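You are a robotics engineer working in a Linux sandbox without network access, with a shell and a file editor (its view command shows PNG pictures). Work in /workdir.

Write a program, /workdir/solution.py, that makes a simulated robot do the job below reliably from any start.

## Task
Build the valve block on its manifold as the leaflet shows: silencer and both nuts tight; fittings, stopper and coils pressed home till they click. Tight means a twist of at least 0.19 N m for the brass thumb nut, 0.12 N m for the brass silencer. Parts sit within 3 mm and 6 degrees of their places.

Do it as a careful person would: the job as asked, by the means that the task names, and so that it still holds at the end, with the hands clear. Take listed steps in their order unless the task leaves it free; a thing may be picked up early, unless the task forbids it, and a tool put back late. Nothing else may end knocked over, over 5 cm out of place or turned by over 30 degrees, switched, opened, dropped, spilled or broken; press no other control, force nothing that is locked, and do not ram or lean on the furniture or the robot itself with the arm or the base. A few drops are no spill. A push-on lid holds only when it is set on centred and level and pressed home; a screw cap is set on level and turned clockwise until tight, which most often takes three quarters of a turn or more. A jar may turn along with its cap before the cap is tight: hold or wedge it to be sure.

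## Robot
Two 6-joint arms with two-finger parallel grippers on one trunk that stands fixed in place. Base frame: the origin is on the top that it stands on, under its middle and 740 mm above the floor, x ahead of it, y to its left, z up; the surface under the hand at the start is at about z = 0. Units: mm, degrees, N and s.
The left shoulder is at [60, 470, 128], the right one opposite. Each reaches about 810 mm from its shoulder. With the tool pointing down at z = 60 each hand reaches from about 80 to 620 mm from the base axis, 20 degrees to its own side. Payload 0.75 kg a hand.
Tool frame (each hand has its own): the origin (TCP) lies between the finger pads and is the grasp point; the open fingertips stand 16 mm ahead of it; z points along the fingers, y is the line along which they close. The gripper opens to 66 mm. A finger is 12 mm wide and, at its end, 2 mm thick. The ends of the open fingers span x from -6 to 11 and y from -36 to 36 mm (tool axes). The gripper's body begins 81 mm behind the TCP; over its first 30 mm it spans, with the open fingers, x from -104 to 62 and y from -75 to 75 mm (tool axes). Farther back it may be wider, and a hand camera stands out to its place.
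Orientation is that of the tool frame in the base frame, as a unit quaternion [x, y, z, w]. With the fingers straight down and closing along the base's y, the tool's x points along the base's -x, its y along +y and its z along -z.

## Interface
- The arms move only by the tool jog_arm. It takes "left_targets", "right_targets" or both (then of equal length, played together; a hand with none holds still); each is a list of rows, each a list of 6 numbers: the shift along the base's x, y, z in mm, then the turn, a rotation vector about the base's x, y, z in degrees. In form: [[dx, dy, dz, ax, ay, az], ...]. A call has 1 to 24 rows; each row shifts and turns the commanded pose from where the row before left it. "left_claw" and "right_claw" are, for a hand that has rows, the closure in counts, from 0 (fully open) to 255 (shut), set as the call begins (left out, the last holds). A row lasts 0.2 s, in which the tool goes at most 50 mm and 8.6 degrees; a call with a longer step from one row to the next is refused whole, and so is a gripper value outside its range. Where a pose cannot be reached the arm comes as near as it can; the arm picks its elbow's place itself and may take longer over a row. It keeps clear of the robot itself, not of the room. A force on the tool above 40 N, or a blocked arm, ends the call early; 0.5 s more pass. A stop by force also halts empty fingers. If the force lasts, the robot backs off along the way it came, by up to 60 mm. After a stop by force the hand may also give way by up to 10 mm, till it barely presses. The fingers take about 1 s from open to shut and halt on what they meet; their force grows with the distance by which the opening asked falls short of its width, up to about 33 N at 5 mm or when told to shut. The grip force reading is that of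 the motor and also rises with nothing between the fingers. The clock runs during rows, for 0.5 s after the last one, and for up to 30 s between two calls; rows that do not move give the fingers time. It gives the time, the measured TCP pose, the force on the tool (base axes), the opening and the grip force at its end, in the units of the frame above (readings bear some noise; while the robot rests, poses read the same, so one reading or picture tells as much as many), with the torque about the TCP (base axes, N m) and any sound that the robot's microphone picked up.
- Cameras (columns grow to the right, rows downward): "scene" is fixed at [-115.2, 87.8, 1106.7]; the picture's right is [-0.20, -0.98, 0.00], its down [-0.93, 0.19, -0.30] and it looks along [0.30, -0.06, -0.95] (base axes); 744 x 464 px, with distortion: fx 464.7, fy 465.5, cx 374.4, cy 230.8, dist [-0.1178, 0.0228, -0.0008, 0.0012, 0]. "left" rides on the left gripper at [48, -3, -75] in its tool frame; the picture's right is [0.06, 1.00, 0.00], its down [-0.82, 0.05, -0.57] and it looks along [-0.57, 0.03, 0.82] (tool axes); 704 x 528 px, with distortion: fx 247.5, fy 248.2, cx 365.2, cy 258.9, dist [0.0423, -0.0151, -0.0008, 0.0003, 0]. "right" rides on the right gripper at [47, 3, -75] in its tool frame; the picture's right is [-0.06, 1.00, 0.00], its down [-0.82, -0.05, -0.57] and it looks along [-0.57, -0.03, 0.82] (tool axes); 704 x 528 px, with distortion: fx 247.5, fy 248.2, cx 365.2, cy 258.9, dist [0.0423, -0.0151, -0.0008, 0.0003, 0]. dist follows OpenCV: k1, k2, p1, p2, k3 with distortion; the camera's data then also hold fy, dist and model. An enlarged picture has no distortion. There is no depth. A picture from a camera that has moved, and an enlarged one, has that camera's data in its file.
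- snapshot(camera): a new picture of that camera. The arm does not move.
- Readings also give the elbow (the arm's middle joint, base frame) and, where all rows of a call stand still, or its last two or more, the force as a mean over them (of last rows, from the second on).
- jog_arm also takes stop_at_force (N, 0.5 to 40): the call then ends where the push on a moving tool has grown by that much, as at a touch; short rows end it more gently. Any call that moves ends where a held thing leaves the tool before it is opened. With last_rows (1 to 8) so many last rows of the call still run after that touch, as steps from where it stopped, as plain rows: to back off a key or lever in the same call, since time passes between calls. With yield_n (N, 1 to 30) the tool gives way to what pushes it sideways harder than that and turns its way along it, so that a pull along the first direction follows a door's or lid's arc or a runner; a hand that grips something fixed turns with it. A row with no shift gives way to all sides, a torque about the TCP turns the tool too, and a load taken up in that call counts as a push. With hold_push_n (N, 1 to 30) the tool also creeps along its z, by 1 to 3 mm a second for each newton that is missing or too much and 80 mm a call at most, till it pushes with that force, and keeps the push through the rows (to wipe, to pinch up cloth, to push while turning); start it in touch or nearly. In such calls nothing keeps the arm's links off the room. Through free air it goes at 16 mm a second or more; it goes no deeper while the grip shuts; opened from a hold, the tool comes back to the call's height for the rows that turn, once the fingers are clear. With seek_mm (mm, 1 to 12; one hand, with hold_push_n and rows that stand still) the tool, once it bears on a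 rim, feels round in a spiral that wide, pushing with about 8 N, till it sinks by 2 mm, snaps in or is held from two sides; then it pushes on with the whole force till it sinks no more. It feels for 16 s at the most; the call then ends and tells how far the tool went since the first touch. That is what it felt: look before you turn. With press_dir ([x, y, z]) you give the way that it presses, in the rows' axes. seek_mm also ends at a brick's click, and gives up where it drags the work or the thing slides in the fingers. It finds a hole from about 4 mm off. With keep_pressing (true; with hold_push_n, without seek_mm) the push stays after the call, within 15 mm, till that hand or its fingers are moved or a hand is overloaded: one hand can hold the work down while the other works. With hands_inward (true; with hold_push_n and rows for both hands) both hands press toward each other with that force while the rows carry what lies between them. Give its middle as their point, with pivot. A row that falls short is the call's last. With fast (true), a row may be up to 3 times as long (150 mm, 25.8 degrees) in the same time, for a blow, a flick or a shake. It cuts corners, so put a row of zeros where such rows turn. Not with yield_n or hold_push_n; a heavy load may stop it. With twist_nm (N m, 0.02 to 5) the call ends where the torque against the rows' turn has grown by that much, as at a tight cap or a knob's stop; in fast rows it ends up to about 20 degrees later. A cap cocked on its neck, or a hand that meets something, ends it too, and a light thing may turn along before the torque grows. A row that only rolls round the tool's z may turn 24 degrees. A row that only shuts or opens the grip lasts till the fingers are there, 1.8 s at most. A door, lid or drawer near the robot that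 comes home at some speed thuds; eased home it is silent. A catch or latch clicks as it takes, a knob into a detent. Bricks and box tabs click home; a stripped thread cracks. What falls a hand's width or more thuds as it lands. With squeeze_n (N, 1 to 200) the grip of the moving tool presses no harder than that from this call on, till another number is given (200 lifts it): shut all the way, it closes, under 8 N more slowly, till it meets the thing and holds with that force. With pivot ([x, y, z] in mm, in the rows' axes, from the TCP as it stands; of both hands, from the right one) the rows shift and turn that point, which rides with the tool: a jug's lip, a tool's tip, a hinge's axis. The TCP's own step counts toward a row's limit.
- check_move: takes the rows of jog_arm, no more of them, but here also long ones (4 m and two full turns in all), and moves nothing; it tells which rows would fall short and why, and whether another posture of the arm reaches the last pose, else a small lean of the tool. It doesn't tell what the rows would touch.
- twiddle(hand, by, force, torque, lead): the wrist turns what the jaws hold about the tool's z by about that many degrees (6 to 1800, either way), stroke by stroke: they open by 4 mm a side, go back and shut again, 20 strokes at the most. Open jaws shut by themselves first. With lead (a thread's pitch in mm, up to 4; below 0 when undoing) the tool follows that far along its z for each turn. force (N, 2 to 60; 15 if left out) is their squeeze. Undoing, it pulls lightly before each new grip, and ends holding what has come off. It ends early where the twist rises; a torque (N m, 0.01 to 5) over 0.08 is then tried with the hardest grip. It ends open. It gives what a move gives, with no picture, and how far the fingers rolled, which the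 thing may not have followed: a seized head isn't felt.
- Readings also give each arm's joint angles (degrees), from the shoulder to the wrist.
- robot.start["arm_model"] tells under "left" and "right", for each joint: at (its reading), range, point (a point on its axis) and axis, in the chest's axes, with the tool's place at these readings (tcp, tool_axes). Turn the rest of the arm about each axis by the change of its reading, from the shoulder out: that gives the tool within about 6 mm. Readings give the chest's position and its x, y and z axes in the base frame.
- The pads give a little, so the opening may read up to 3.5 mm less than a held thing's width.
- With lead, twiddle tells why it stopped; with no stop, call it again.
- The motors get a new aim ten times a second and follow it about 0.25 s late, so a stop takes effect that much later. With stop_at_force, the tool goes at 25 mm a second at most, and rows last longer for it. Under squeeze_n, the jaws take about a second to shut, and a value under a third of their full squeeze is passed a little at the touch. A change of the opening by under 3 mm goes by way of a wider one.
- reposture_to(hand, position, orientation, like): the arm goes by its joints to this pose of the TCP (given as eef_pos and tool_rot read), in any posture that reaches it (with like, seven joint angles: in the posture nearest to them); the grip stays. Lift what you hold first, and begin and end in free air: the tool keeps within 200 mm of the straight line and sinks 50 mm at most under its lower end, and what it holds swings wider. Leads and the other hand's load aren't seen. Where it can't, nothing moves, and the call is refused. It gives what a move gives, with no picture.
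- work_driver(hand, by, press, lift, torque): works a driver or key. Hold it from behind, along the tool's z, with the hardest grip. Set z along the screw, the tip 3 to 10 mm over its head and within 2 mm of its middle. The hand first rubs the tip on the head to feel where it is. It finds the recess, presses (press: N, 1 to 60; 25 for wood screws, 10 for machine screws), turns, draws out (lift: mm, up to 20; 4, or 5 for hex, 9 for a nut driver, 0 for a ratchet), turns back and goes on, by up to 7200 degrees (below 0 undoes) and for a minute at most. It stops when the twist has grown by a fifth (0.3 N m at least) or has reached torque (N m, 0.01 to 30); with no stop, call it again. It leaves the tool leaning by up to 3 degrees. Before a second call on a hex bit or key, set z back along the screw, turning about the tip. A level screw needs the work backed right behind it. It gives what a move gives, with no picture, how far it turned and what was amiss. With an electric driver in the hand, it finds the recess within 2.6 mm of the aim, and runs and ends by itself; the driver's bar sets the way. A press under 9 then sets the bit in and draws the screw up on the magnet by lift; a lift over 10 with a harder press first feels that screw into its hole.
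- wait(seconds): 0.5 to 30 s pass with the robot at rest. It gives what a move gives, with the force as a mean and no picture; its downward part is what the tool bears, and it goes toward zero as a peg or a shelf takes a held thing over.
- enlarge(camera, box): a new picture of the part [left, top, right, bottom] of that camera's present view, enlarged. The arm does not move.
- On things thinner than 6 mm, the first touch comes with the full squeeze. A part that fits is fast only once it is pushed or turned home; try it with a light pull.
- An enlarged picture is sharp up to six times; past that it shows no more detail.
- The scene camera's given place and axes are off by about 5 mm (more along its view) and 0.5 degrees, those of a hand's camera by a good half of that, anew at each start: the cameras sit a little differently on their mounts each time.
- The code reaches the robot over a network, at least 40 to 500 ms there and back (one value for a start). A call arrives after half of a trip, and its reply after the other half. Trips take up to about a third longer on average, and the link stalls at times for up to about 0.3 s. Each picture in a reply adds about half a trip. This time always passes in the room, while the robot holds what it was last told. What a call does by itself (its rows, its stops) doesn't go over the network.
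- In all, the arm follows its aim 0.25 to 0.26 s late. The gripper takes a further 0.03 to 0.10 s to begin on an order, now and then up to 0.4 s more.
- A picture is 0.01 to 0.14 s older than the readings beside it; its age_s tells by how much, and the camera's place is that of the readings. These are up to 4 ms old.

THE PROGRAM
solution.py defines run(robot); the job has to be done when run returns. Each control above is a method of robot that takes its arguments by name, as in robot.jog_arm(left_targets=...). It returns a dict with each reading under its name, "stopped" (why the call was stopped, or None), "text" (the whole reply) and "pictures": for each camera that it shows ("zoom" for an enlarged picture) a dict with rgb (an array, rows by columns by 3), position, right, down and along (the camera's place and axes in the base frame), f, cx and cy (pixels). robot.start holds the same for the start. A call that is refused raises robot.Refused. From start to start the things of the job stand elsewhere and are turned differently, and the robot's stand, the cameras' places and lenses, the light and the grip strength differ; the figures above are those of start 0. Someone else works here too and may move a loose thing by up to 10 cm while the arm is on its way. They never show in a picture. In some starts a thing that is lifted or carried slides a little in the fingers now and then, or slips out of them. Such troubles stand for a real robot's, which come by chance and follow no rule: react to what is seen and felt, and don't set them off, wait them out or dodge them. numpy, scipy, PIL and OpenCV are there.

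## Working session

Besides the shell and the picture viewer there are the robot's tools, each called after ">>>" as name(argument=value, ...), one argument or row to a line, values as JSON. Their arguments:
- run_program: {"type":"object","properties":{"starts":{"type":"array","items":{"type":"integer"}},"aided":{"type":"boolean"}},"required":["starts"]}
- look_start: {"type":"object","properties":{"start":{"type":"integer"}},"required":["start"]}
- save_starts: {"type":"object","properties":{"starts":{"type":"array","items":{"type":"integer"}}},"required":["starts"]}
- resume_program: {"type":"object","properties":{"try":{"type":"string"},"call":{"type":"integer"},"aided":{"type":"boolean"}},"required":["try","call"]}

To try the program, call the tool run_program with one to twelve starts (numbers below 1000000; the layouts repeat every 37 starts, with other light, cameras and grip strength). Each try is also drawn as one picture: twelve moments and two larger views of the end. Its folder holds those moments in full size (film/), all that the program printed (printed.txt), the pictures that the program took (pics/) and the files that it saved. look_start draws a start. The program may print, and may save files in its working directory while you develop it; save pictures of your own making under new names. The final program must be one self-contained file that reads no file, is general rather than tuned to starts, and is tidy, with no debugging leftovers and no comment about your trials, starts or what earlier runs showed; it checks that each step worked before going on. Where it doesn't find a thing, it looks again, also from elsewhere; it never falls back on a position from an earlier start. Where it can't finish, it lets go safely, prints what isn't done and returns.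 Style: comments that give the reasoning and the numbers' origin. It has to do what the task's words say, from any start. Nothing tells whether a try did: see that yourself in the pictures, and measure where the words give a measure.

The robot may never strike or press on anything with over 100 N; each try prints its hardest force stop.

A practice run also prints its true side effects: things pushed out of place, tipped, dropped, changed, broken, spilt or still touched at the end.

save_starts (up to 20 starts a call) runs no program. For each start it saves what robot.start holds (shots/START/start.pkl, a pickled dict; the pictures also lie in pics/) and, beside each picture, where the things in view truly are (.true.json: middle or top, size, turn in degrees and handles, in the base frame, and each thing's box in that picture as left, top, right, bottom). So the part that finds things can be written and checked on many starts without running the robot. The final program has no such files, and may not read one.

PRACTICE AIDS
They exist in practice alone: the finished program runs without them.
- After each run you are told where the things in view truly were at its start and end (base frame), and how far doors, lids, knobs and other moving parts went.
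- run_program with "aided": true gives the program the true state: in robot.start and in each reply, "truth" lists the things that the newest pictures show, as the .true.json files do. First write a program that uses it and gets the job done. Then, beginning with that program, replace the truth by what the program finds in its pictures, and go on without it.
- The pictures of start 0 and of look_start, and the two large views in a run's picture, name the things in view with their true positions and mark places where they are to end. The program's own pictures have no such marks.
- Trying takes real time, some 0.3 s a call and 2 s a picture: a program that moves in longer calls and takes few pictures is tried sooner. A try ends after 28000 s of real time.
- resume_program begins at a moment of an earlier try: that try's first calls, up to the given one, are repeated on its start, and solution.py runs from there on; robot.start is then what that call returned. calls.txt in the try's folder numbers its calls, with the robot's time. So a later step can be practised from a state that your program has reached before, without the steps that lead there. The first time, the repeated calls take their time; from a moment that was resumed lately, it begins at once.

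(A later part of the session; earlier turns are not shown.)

View /tmp/m.png

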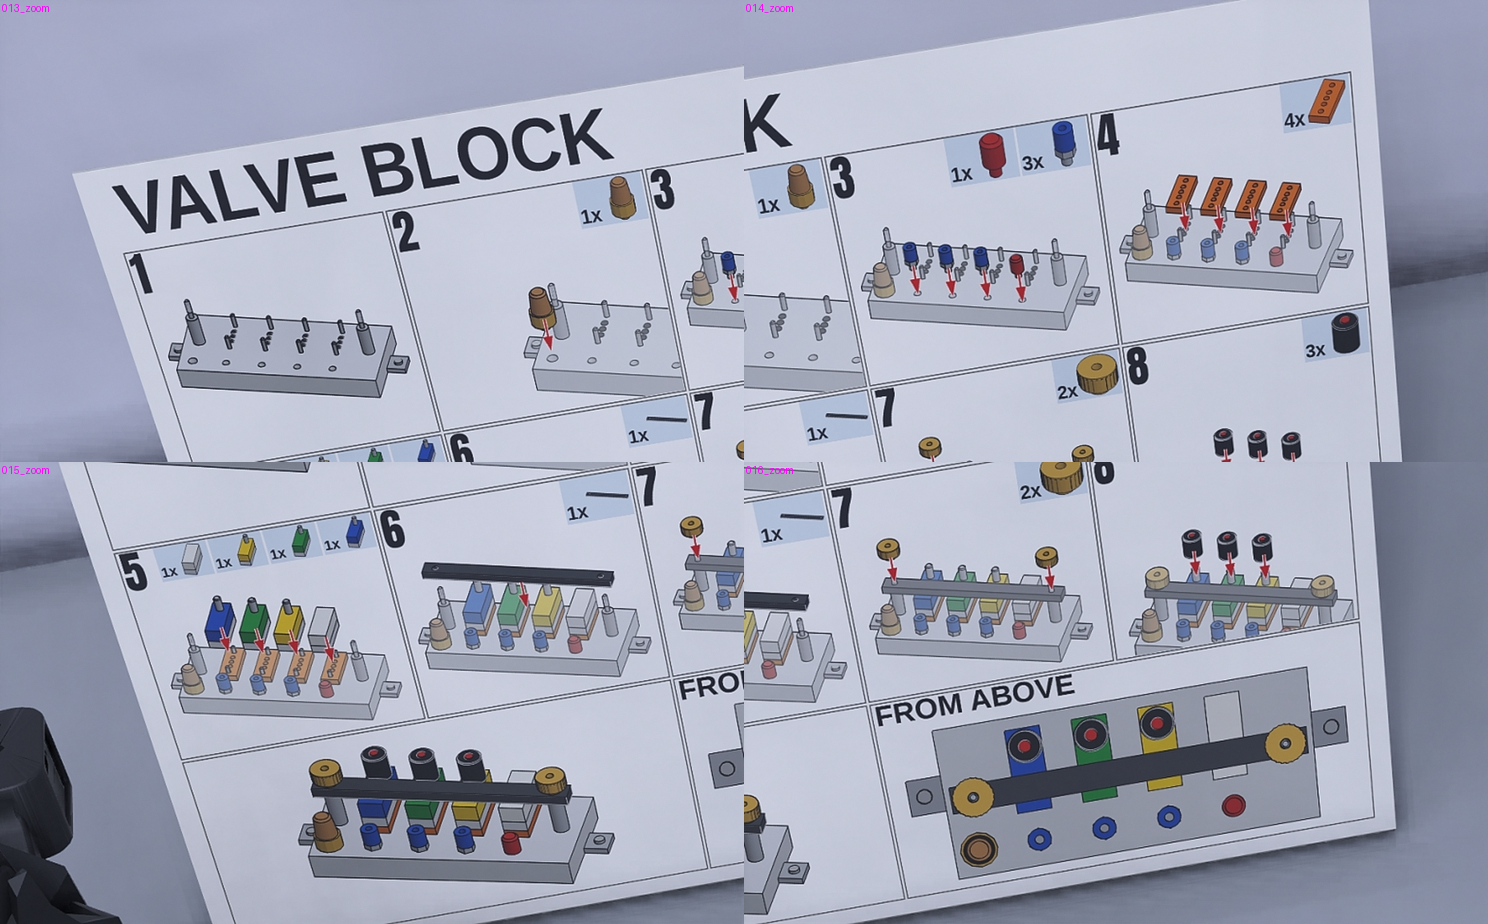

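View /tmp/m2.png

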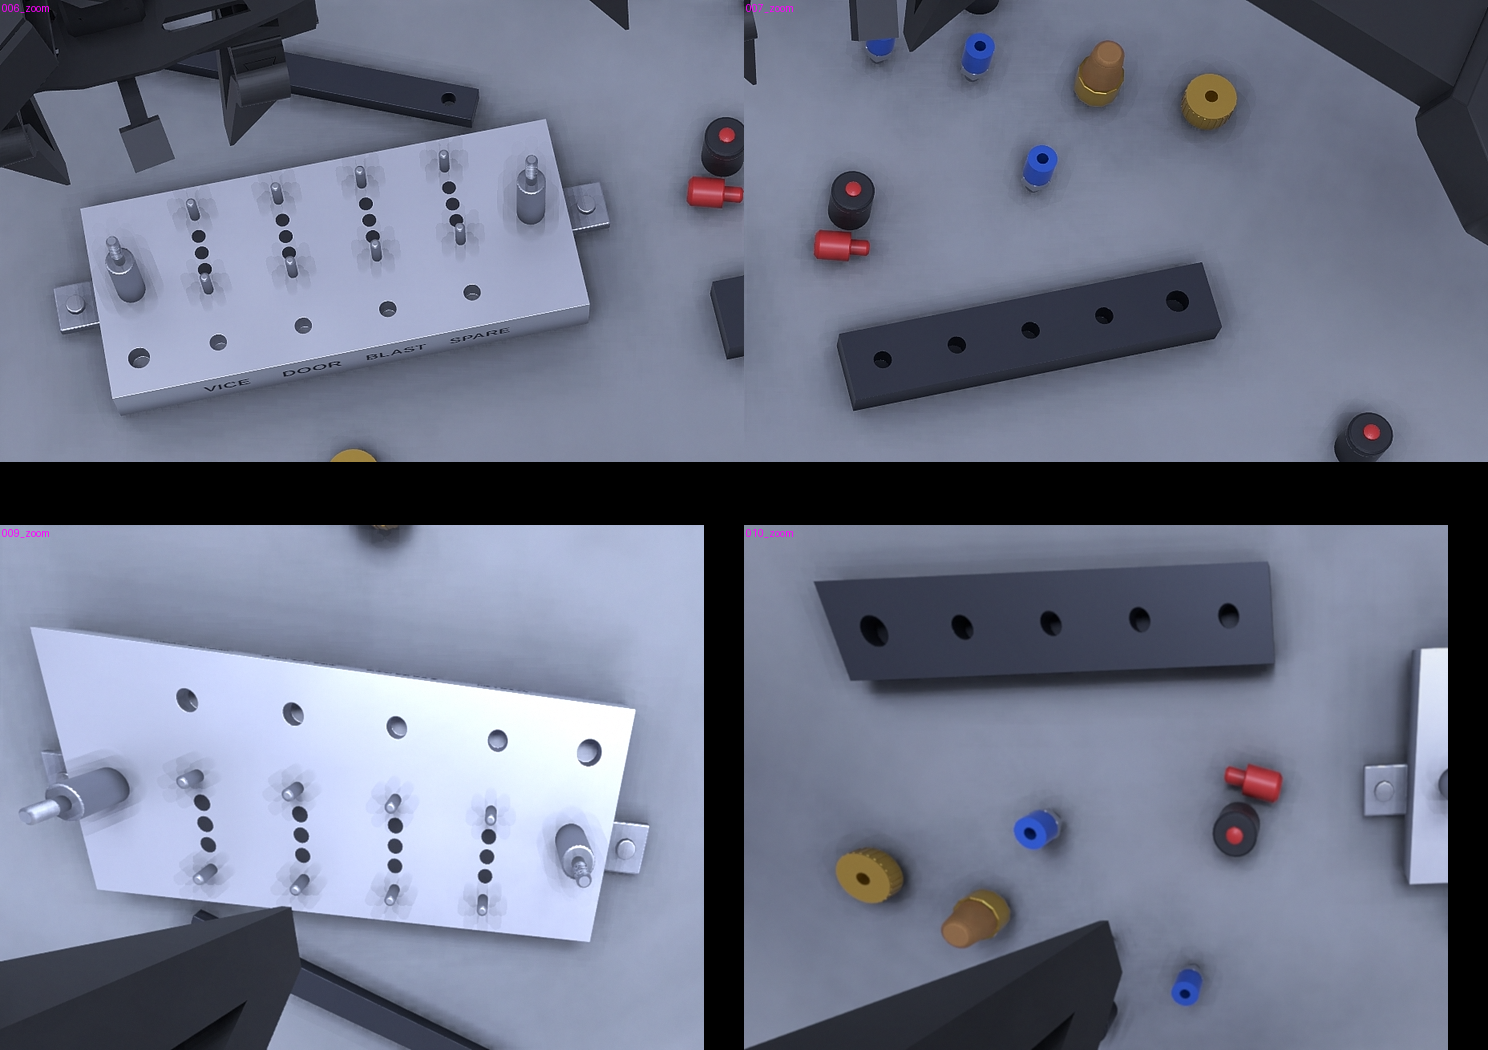

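```bash
cd /workdir && python3 - <<'E'
import json,glob,collections,numpy as np
D=collections.defaultdict(list)
for s in range(37):
    seen={}
    for c in ('scene','left','right'):
        for t in json.load(open(f'shots/{s}/pics/000_{c}.true.json'))['things']:
            seen[(t['name'],tuple(t['centre']))]=t
    for t in seen.values(): D[t['name']].append((s,t))
    print(s,len(seen),[ (t['name'],t['tilt']) for t in seen.values() if t['tilt']], json.load(open(f'shots/{s}/pics/000_scene.json'))['position'])
for n,l in D.items():
    c=np.array([t['centre'] for s,t in l])
    print(n,len(l),c.min(0),c.max(0),collections.Counter((tuple(t['size']),t['tilt'],tuple(t['foot_top_z'])) for s,t in l), set(k for s,t in l for k in t))
E
```

```text
0 16 [] [-115.2, 87.8, 1106.7]
1 16 [] [-146.9, -525.5, 926.5]
2 16 [] [-250.4, 721.6, 1106.2]
3 16 [] [-342.0, -711.6, 1207.3]
4 16 [] [-195.0, 433.9, 1002.4]
5 16 [] [167.0, -883.6, 692.1]
6 16 [] [-290.9, 711.1, 1157.3]
7 16 [] [-272.8, 561.6, 817.2]
8 16 [] [-301.1, 640.3, 1203.7]
9 16 [] [110.0, -827.1, 659.0]
10 16 [] [-298.8, 1011.1, 935.2]
11 16 [] [-111.7, -866.1, 1059.7]
12 16 [] [-258.3, -704.4, 1208.1]
13 16 [] [-119.5, -717.6, 1227.3]
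14 16 [] [-315.4, -504.0, 790.5]
15 16 [] [-294.9, 566.1, 1248.8]
16 16 [] [-251.9, -460.1, 1004.8]
17 16 [] [-541.2, -637.1, 1011.4]
18 16 [] [-452.6, -667.3, 1055.9]
19 16 [] [-165.0, -429.5, 955.5]
20 16 [] [-383.4, 740.5, 1087.9]
21 16 [] [-74.6, -449.1, 991.9]
22 16 [] [-268.2, -304.1, 965.7]
23 16 [] [-256.8, -432.8, 996.2]
24 16 [] [129.8, 833.2, 715.6]
25 16 [] [-259.3, 492.2, 647.0]
26 16 [] [-287.7, -731.0, 1036.5]
27 16 [] [-433.2, -974.0, 1452.2]
28 16 [] [-203.1, -890.6, 1002.7]
29 16 [] [-223.2, -769.0, 1268.6]
30 16 [] [-335.2, 540.6, 753.7]
31 16 [('blue air fitting', 94)] [-273.0, 553.8, 695.9]
32 16 [] [-117.8, -764.7, 1214.9]
33 16 [] [-231.7, -685.9, 1107.0]
34 16 [] [33.3, -564.2, 994.2]
35 16 [] [-43.5, 364.7, 967.1]
36 16 [] [48.2, 238.6, 1061.3]
orange seal plate 146 [ -35. -284.    4.] [576. 524.   4.] Counter({((22.0, 56.0, 8.0), 0, (0.0, 8.0)): 146}) {'size', 'name', 'foot_top_z', 'tilt', 'box', 'yaw', 'centre'}
blue valve 37 [  34. -130.   23.] [523. 420.  23.] Counter({((22.0, 56.0, 46.0), 0, (0.0, 46.0)): 37}) {'size', 'name', 'foot_top_z', 'tilt', 'box', 'yaw', 'centre'}
green valve 37 [ 12. -87.  23.] [638. 523.  23.] Counter({((22.0, 56.0, 46.0), 0, (0.0, 46.0)): 37}) {'size', 'name', 'foot_top_z', 'tilt', 'box', 'yaw', 'centre'}
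yellow valve 37 [ -6. -63.  23.] [496. 477.  23.] Counter({((22.0, 56.0, 46.0), 0, (0.0, 46.0)): 37}) {'size', 'name', 'foot_top_z', 'tilt', 'box', 'yaw', 'centre'}
white blanking block 37 [ 66. -79.  14.] [544. 546.  14.] Counter({((22.0, 56.0, 28.0), 0, (0.0, 28.0)): 37}) {'size', 'name', 'foot_top_z', 'tilt', 'box', 'yaw', 'centre'}
clamping strap 37 [159.  -8.   5.] [521. 438.   5.] Counter({((228.0, 18.0, 10.0), 0, (0.0, 10.0)): 37}) {'size', 'name', 'foot_top_z', 'tilt', 'box', 'yaw', 'centre'}
black coil 109 [   6. -581.   13.] [561. 153.  13.] Counter({((22.0, 22.0, 25.0), 0, (0.0, 25.0)): 109}) {'size', 'name', 'foot_top_z', 'tilt', 'box', 'yaw', 'centre'}
brass thumb nut 72 [   4. -510.    9.] [536. 133.   9.] Counter({((26.0, 26.0, 18.0), 0, (0.0, 18.0)): 72}) {'size', 'name', 'foot_top_z', 'tilt', 'box', 'yaw', 'centre'}
blue air fitting 80 [  -4. -506.    8.] [608. 201.  22.] Counter({((16.0, 16.0, 32.0), 0, (0.0, 32.0)): 78, ((16.0, 16.0, 32.0), 0, (6.0, 38.0)): 1, ((16.0, 16.0, 32.0), 94, (-3.0, 19.0)): 1}) {'size', 'name', 'foot_top_z', 'tilt', 'box', 'yaw', 'centre'}
```

```bash
cd /workdir && cat > tools/topview.py <<'E'
import pickle,numpy as np,cv2,sys
def proj(p,P):
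    R=np.array([p['right'],p['down'],p['along']]);c=(P-np.array(p['position']))@R.T
    x=c[...,0]/c[...,2];y=c[...,1]/c[...,2]
    if 'dist' in p:
        k1,k2,p1,p2,k3=p['dist'];r2=x*x+y*y;f=1+k1*r2+k2*r2*r2+k3*r2**3
        x,y=x*f+2*p1*x*y+p2*(r2+2*x*x),y*f+p1*(r2+2*y*y)+2*p2*x*y
    return np.stack([p['f']*x+p['cx'],p.get('fy',p['f'])*y+p['cy']],-1)
def top(p,s=2.4,z=10):
    xs=np.arange(700,-100,-s);ys=np.arange(660,-660,-s)
    X,Y=np.meshgrid(xs,ys,indexing='ij')
    uv=proj(p,np.stack([X,Y,X*0+z],-1)).astype(np.float32)
    return cv2.remap(p['rgb'],uv[...,0],uv[...,1],cv2.INTER_CUBIC)
if __name__=='__main__':
    ims=[]
    for s in map(int,sys.argv[1:]):
        st=pickle.load(open(f'/workdir/shots/{s}/start.pkl','rb'))
        im=top(st['pictures']['scene']); im=np.clip(im*(170/np.median(im[100:250,150:400].reshape(-1,3),0)),0,255).astype(np.uint8); cv2.putText(im,str(s),(5,25),0,1,(255,0,0),2); ims.append(im)
    while len(ims)%3: ims.append(ims[0]*0)
    m=np.vstack([np.hstack(ims[i:i+3]) for i in range(0,len(ims),3)])
    cv2.imwrite('/tmp/m.png',m[...,::-1])
E
python3 tools/topview.py 7 8 9 10 11 12 13 14 15 16 17 18; cp /tmp/m.png /tmp/m2.png; python3 tools/topview.py 19 20 21 22 23 24 26 28 31 32 34 36
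```

```text
(no output)
```

View /tmp/m2.png

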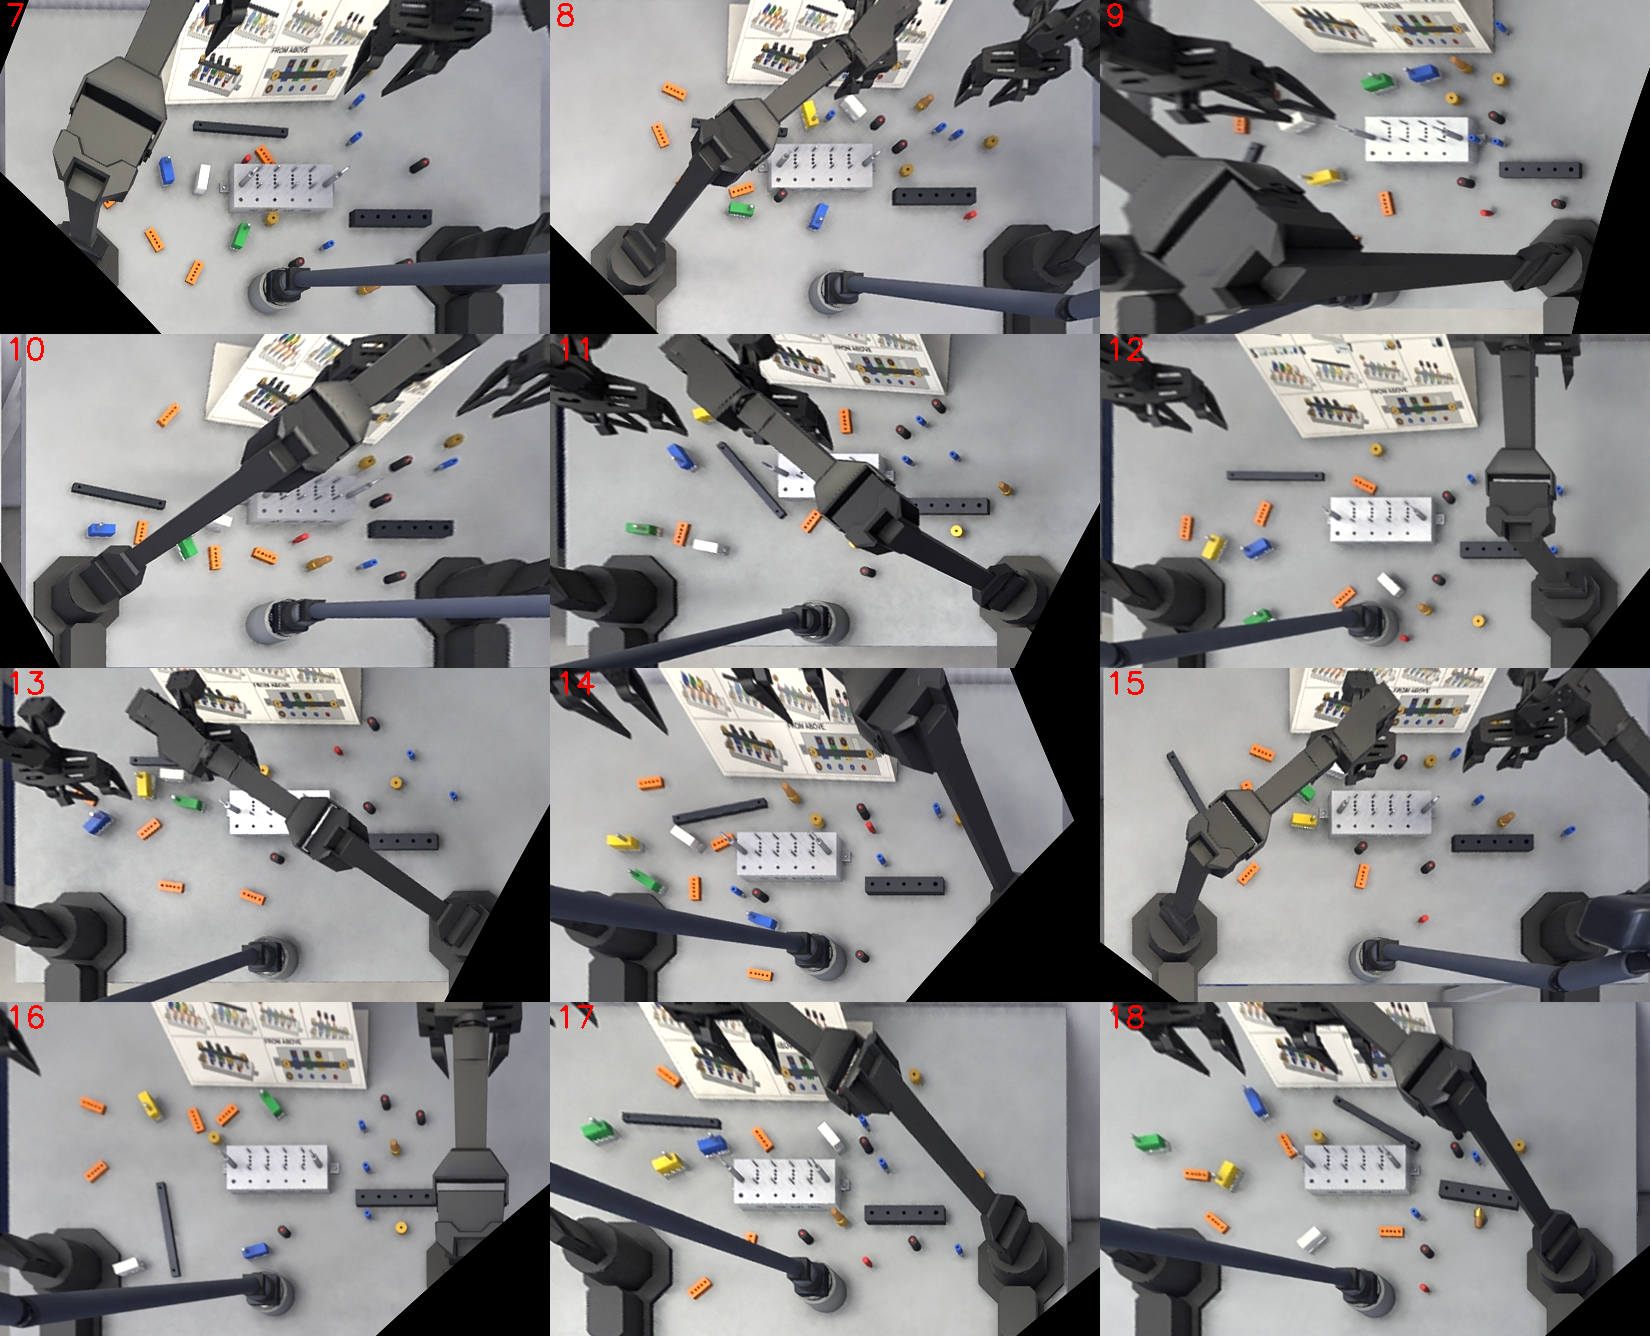

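View /tmp/m.png

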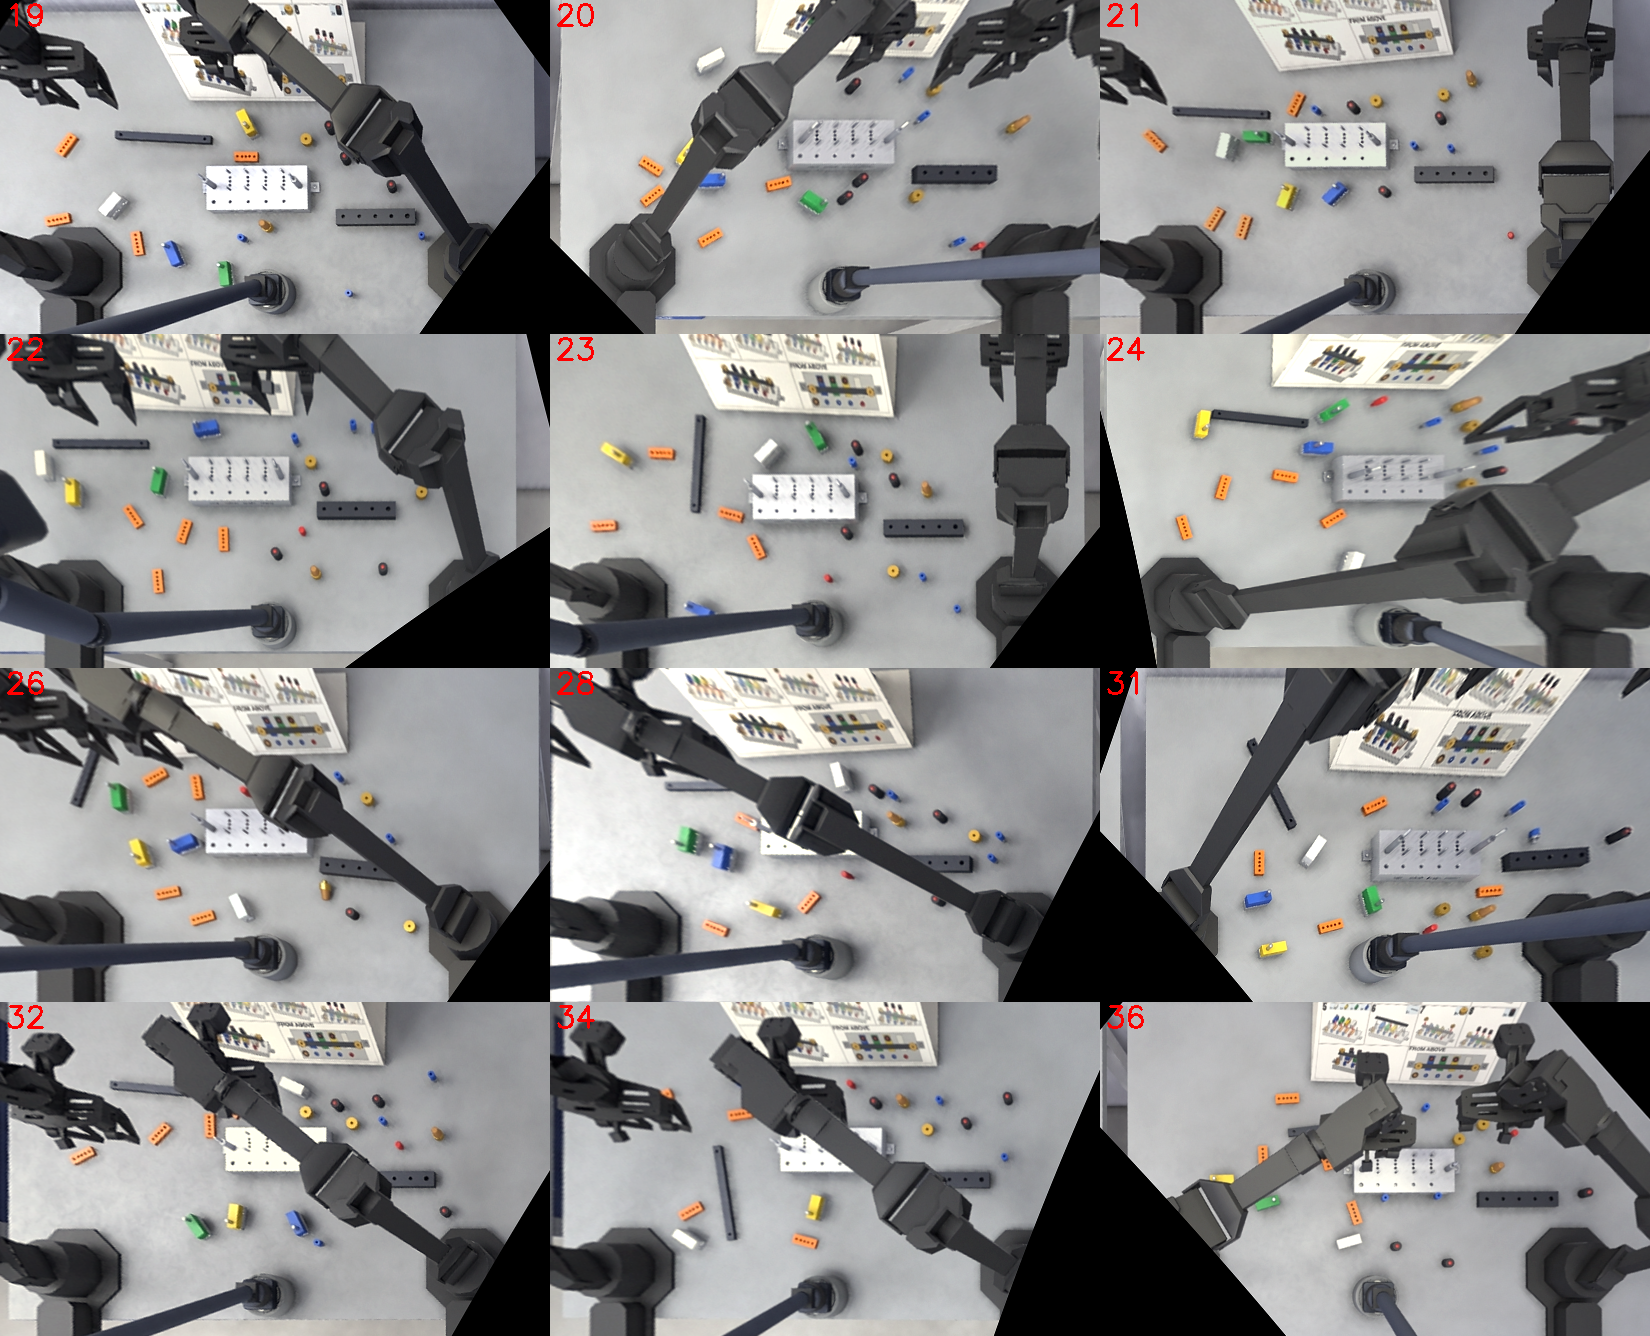

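```bash
cd /workdir && cat > solution.py <<'E'
import numpy as np, time, os, pickle
from scipy.spatial.transform import Rotation as Rot
def run(robot):
    print(os.getcwd(), os.listdir('.'), os.path.exists('/workdir/tools'), os.cpu_count())
    t0=time.time()
    def show(tag,r,h='left'):
        q=Rot.from_quat(r[h+'_tool_rot'])*Rot.from_quat([0,1,0,0]).inv()
        print(f"{tag:22s} rt{time.time()-t0:6.1f} t{r['time']:6.1f}",r[h+'_eef_pos'],np.round(q.as_rotvec(degrees=True),1),r[h+'_wrist_force'],r[h+'_ft_torque'],r[h+'_joint angles'],r['stopped'])
    r=robot.jog_arm(left_targets=[[0,0,0,0,0,0]]*5,right_targets=[[0,-40,0,0,0,0]]*5); show('start',r)
    r=robot.jog_arm(left_targets=[[0,-20,-25,0,0,0]]*5); show('down',r)
    r=robot.wait(seconds=1); show('wait',r)
    r=robot.wait(seconds=3); show('wait',r)
    for ax in range(3):
        for sgn in (1,-1):
            for i in range(8):
                row=[0]*6; row[ax]=sgn*1.0
                r=robot.jog_arm(left_targets=[row]); show(f'ax{ax} {sgn}',r)
    for sgn in (1,-1):
      for i in range(5):
        r=robot.jog_arm(left_targets=[[0,0,0,0,sgn*1,0]]); show(f'ry {sgn}',r)
    for i in range(3):
        robot.snapshot(camera='left'); print('snap',time.time()-t0)
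    for i in range(3):
        robot.enlarge(camera='left',box=[250,130,480,300]); print('zoom',time.time()-t0)
    for c in (60,120,180,255,0):
        r=robot.jog_arm(left_targets=[[0]*6]*6,left_claw=c); show(f'claw {c}',r); print(r['left_opening'],r['left_grip_force'])
        robot.snapshot(camera='left')
    print(robot.check_move(left_targets=[[500,0,0,0,0,0]]))
E
```

```text
(no output)
```

>>> run_program(
  starts=[0],
)

```text
start 0: the program ran to its end; ended at 64 s after 79 calls; force stops 0; side effects: none; picture: runs/004_start0/film.png
truly, at the start (base frame, mm): orange seal plate middle [342.0, 321.0, 4.0], turned -27.0 degrees; orange seal plate middle [527.0, 399.0, 4.0], turned -33.0 degrees; orange seal plate middle [172.0, 171.0, 4.0], turned 77.0 degrees; orange seal plate middle [246.0, 300.0, 4.0], turned -36.0 degrees; blue valve middle [124.0, 231.0, 23.0], turned 111.0 degrees; green valve middle [265.0, 405.0, 23.0], turned -155.0 degrees; yellow valve middle [424.0, 358.0, 23.0], turned 132.0 degrees; white blanking block middle [329.0, 397.0, 14.0], turned -141.0 degrees; clamping strap middle [466.0, 98.0, 5.0], turned 66.0 degrees; black coil middle [190.0, -341.0, 13.0], turned 45.0 degrees; black coil middle [477.0, -221.0, 13.0], turned -146.0 degrees; black coil middle [369.0, -125.0, 13.0], turned -56.0 degrees; brass thumb nut middle [386.0, -319.0, 9.0], turned -30.0 degrees; brass thumb nut middle [236.0, 92.0, 9.0], turned -50.0 degrees; blue air fitting middle [363.0, -221.0, 16.0], turned -173.0 degrees; blue air fitting middle [452.0, -160.0, 16.0], turned -175.0 degrees
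truly, at the end (base frame, mm): orange seal plate middle [342.0, 321.0, 4.0], turned -27.0 degrees; orange seal plate middle [527.0, 399.0, 4.0], turned -33.0 degrees; orange seal plate middle [172.0, 171.0, 4.0], turned 77.0 degrees; orange seal plate middle [246.0, 300.0, 4.0], turned -36.0 degrees; blue valve middle [124.0, 231.0, 23.0], turned 111.0 degrees; yellow valve middle [424.0, 358.0, 23.0], turned 132.0 degrees; white blanking block middle [329.0, 397.0, 14.0], turned -141.0 degrees; clamping strap middle [466.0, 98.0, 5.0], turned 66.0 degrees; black coil middle [190.0, -341.0, 13.0], turned 45.0 degrees; black coil middle [477.0, -221.0, 13.0], turned -146.0 degrees; black coil middle [369.0, -125.0, 13.0], turned -56.0 degrees; brass thumb nut middle [386.0, -319.0, 9.0], turned -30.0 degrees; brass thumb nut middle [236.0, 92.0, 9.0], turned -50.0 degrees; blue air fitting middle [363.0, -221.0, 16.0], turned -173.0 degrees; blue air fitting middle [452.0, -160.0, 16.0], turned -175.0 degrees; blue air fitting middle [432.0, -206.0, 16.0], turned -110.0 degrees
 0.0, 65.4, 2.1, 86.4, 57.2] None
ry 1                   rt  28.0 t  47.7 [318.2, 48.8, 120.0] [ 1.1  4.2 -0.2] [-5.4, 7.7, -2.0] [0.0, -0.11, 0.1] [57.3, 31.4, 0.0, 65.1, 3.0, 86.8, 56.7] None
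ry 1                   rt  28.4 t  48.4 [318.0, 48.6, 119.6] [ 1.1  5.4 -0.1] [-6.7, 10.2, -2.2] [-0.07, -0.11, 0.09] [56.9, 31.9, 0.0, 64.4, 4.0, 87.6, 56.4] None
ry -1                  rt  28.7 t  49.2 [319.5, 48.1, 119.3] [ 0.9  5.  -0.1] [1.8, -1.5, 1.6] [0.06, 0.12, 0.05] [56.9, 31.9, 0.0, 64.3, 3.7, 87.3, 56.4] None
ry -1                  rt  29.2 t  50.0 [322.2, 49.1, 117.8] [ 1.1  4.1 -0.1] [4.8, -7.0, 0.9] [0.03, 0.1, -0.11] [57.0, 31.9, 0.0, 64.6, 2.8, 86.7, 56.5] None
ry -1                  rt  29.5 t  50.7 [322.1, 48.9, 112.7] [ 1.5  3.3 -0.1] [8.7, -10.2, 0.1] [0.04, 0.09, -0.08] [57.3, 31.9, 0.0, 65.6, 2.0, 85.5, 56.9] None
ry -1                  rt  30.3 t  51.5 [321.9, 48.4, 111.5] [ 1.9  2.3 -0.2] [7.6, -11.8, 1.0] [0.06, 0.13, -0.1] [57.8, 31.8, 0.0, 66.0, 0.9, 85.0, 57.4] None
ry -1                  rt  30.6 t  52.2 [322.0, 48.7, 111.9] [ 1.7  1.4 -0.2] [8.1, -11.7, 0.7] [0.06, 0.1, -0.06] [58.0, 31.2, 0.0, 66.9, 0.3, 84.1, 57.7] None
snap 31.57593870162964
snap 32.45081043243408
snap 33.37801432609558
zoom 34.3725643157959
zoom 35.311946630477905
zoom 36.17181897163391
claw 60                rt  37.0 t  54.7 [321.7, 49.0, 112.0] [ 1.7  1.4 -0.2] [5.9, -6.9, -0.7] [0.06, 0.07, -0.11] [58.0, 31.2, 0.0, 66.9, 0.3, 84.0, 57.7] None
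49.8 0.0
claw 120               rt  38.7 t  56.8 [321.5, 49.0, 112.2] [ 1.6  1.4 -0.2] [5.4, -6.9, 0.4] [0.04, 0.06, -0.11] [58.0, 31.1, 0.0, 66.9, 0.3, 84.0, 57.7] None
34.8 0.1
claw 180               rt  40.8 t  58.8 [321.3, 49.0, 112.4] [ 1.6  1.4 -0.2] [5.3, -7.3, 0.0] [0.03, 0.06, -0.07] [58.1, 31.1, 0.0, 67.0, 0.3, 84.0, 57.7] None
19.0 0.0
claw 255               rt  43.0 t  60.9 [321.6, 48.9, 112.5] [ 1.6  1.4 -0.3] [4.9, -7.0, 0.4] [0.05, 0.07, -0.07] [58.1, 31.1, 0.0, 67.0, 0.3, 84.0, 57.7] None
0.0 25.6
claw 0                 rt  44.9 t  63.5 [321.3, 49.0, 111.6] [ 1.6  1.1 -0.3] [7.4, -11.2, 0.6] [0.08, 0.07, -0.04] [58.1, 31.0, 0.0, 67.3, 0.3, 83.7, 57.7] None
65.9 0.1
{'stopped': None, 'text': 'left hand would fall short: row 1 (row 1: the arm is stretched; short by 375.0 mm and 0.0 degrees; no clear posture reaches the last pose from here)', 'left hand would fall short': 'row 1 (row 1: the arm is stretched; short by 375.0 mm and 0.0 degrees; no clear posture reaches the last pose from here)', 'pictures': {}}
```

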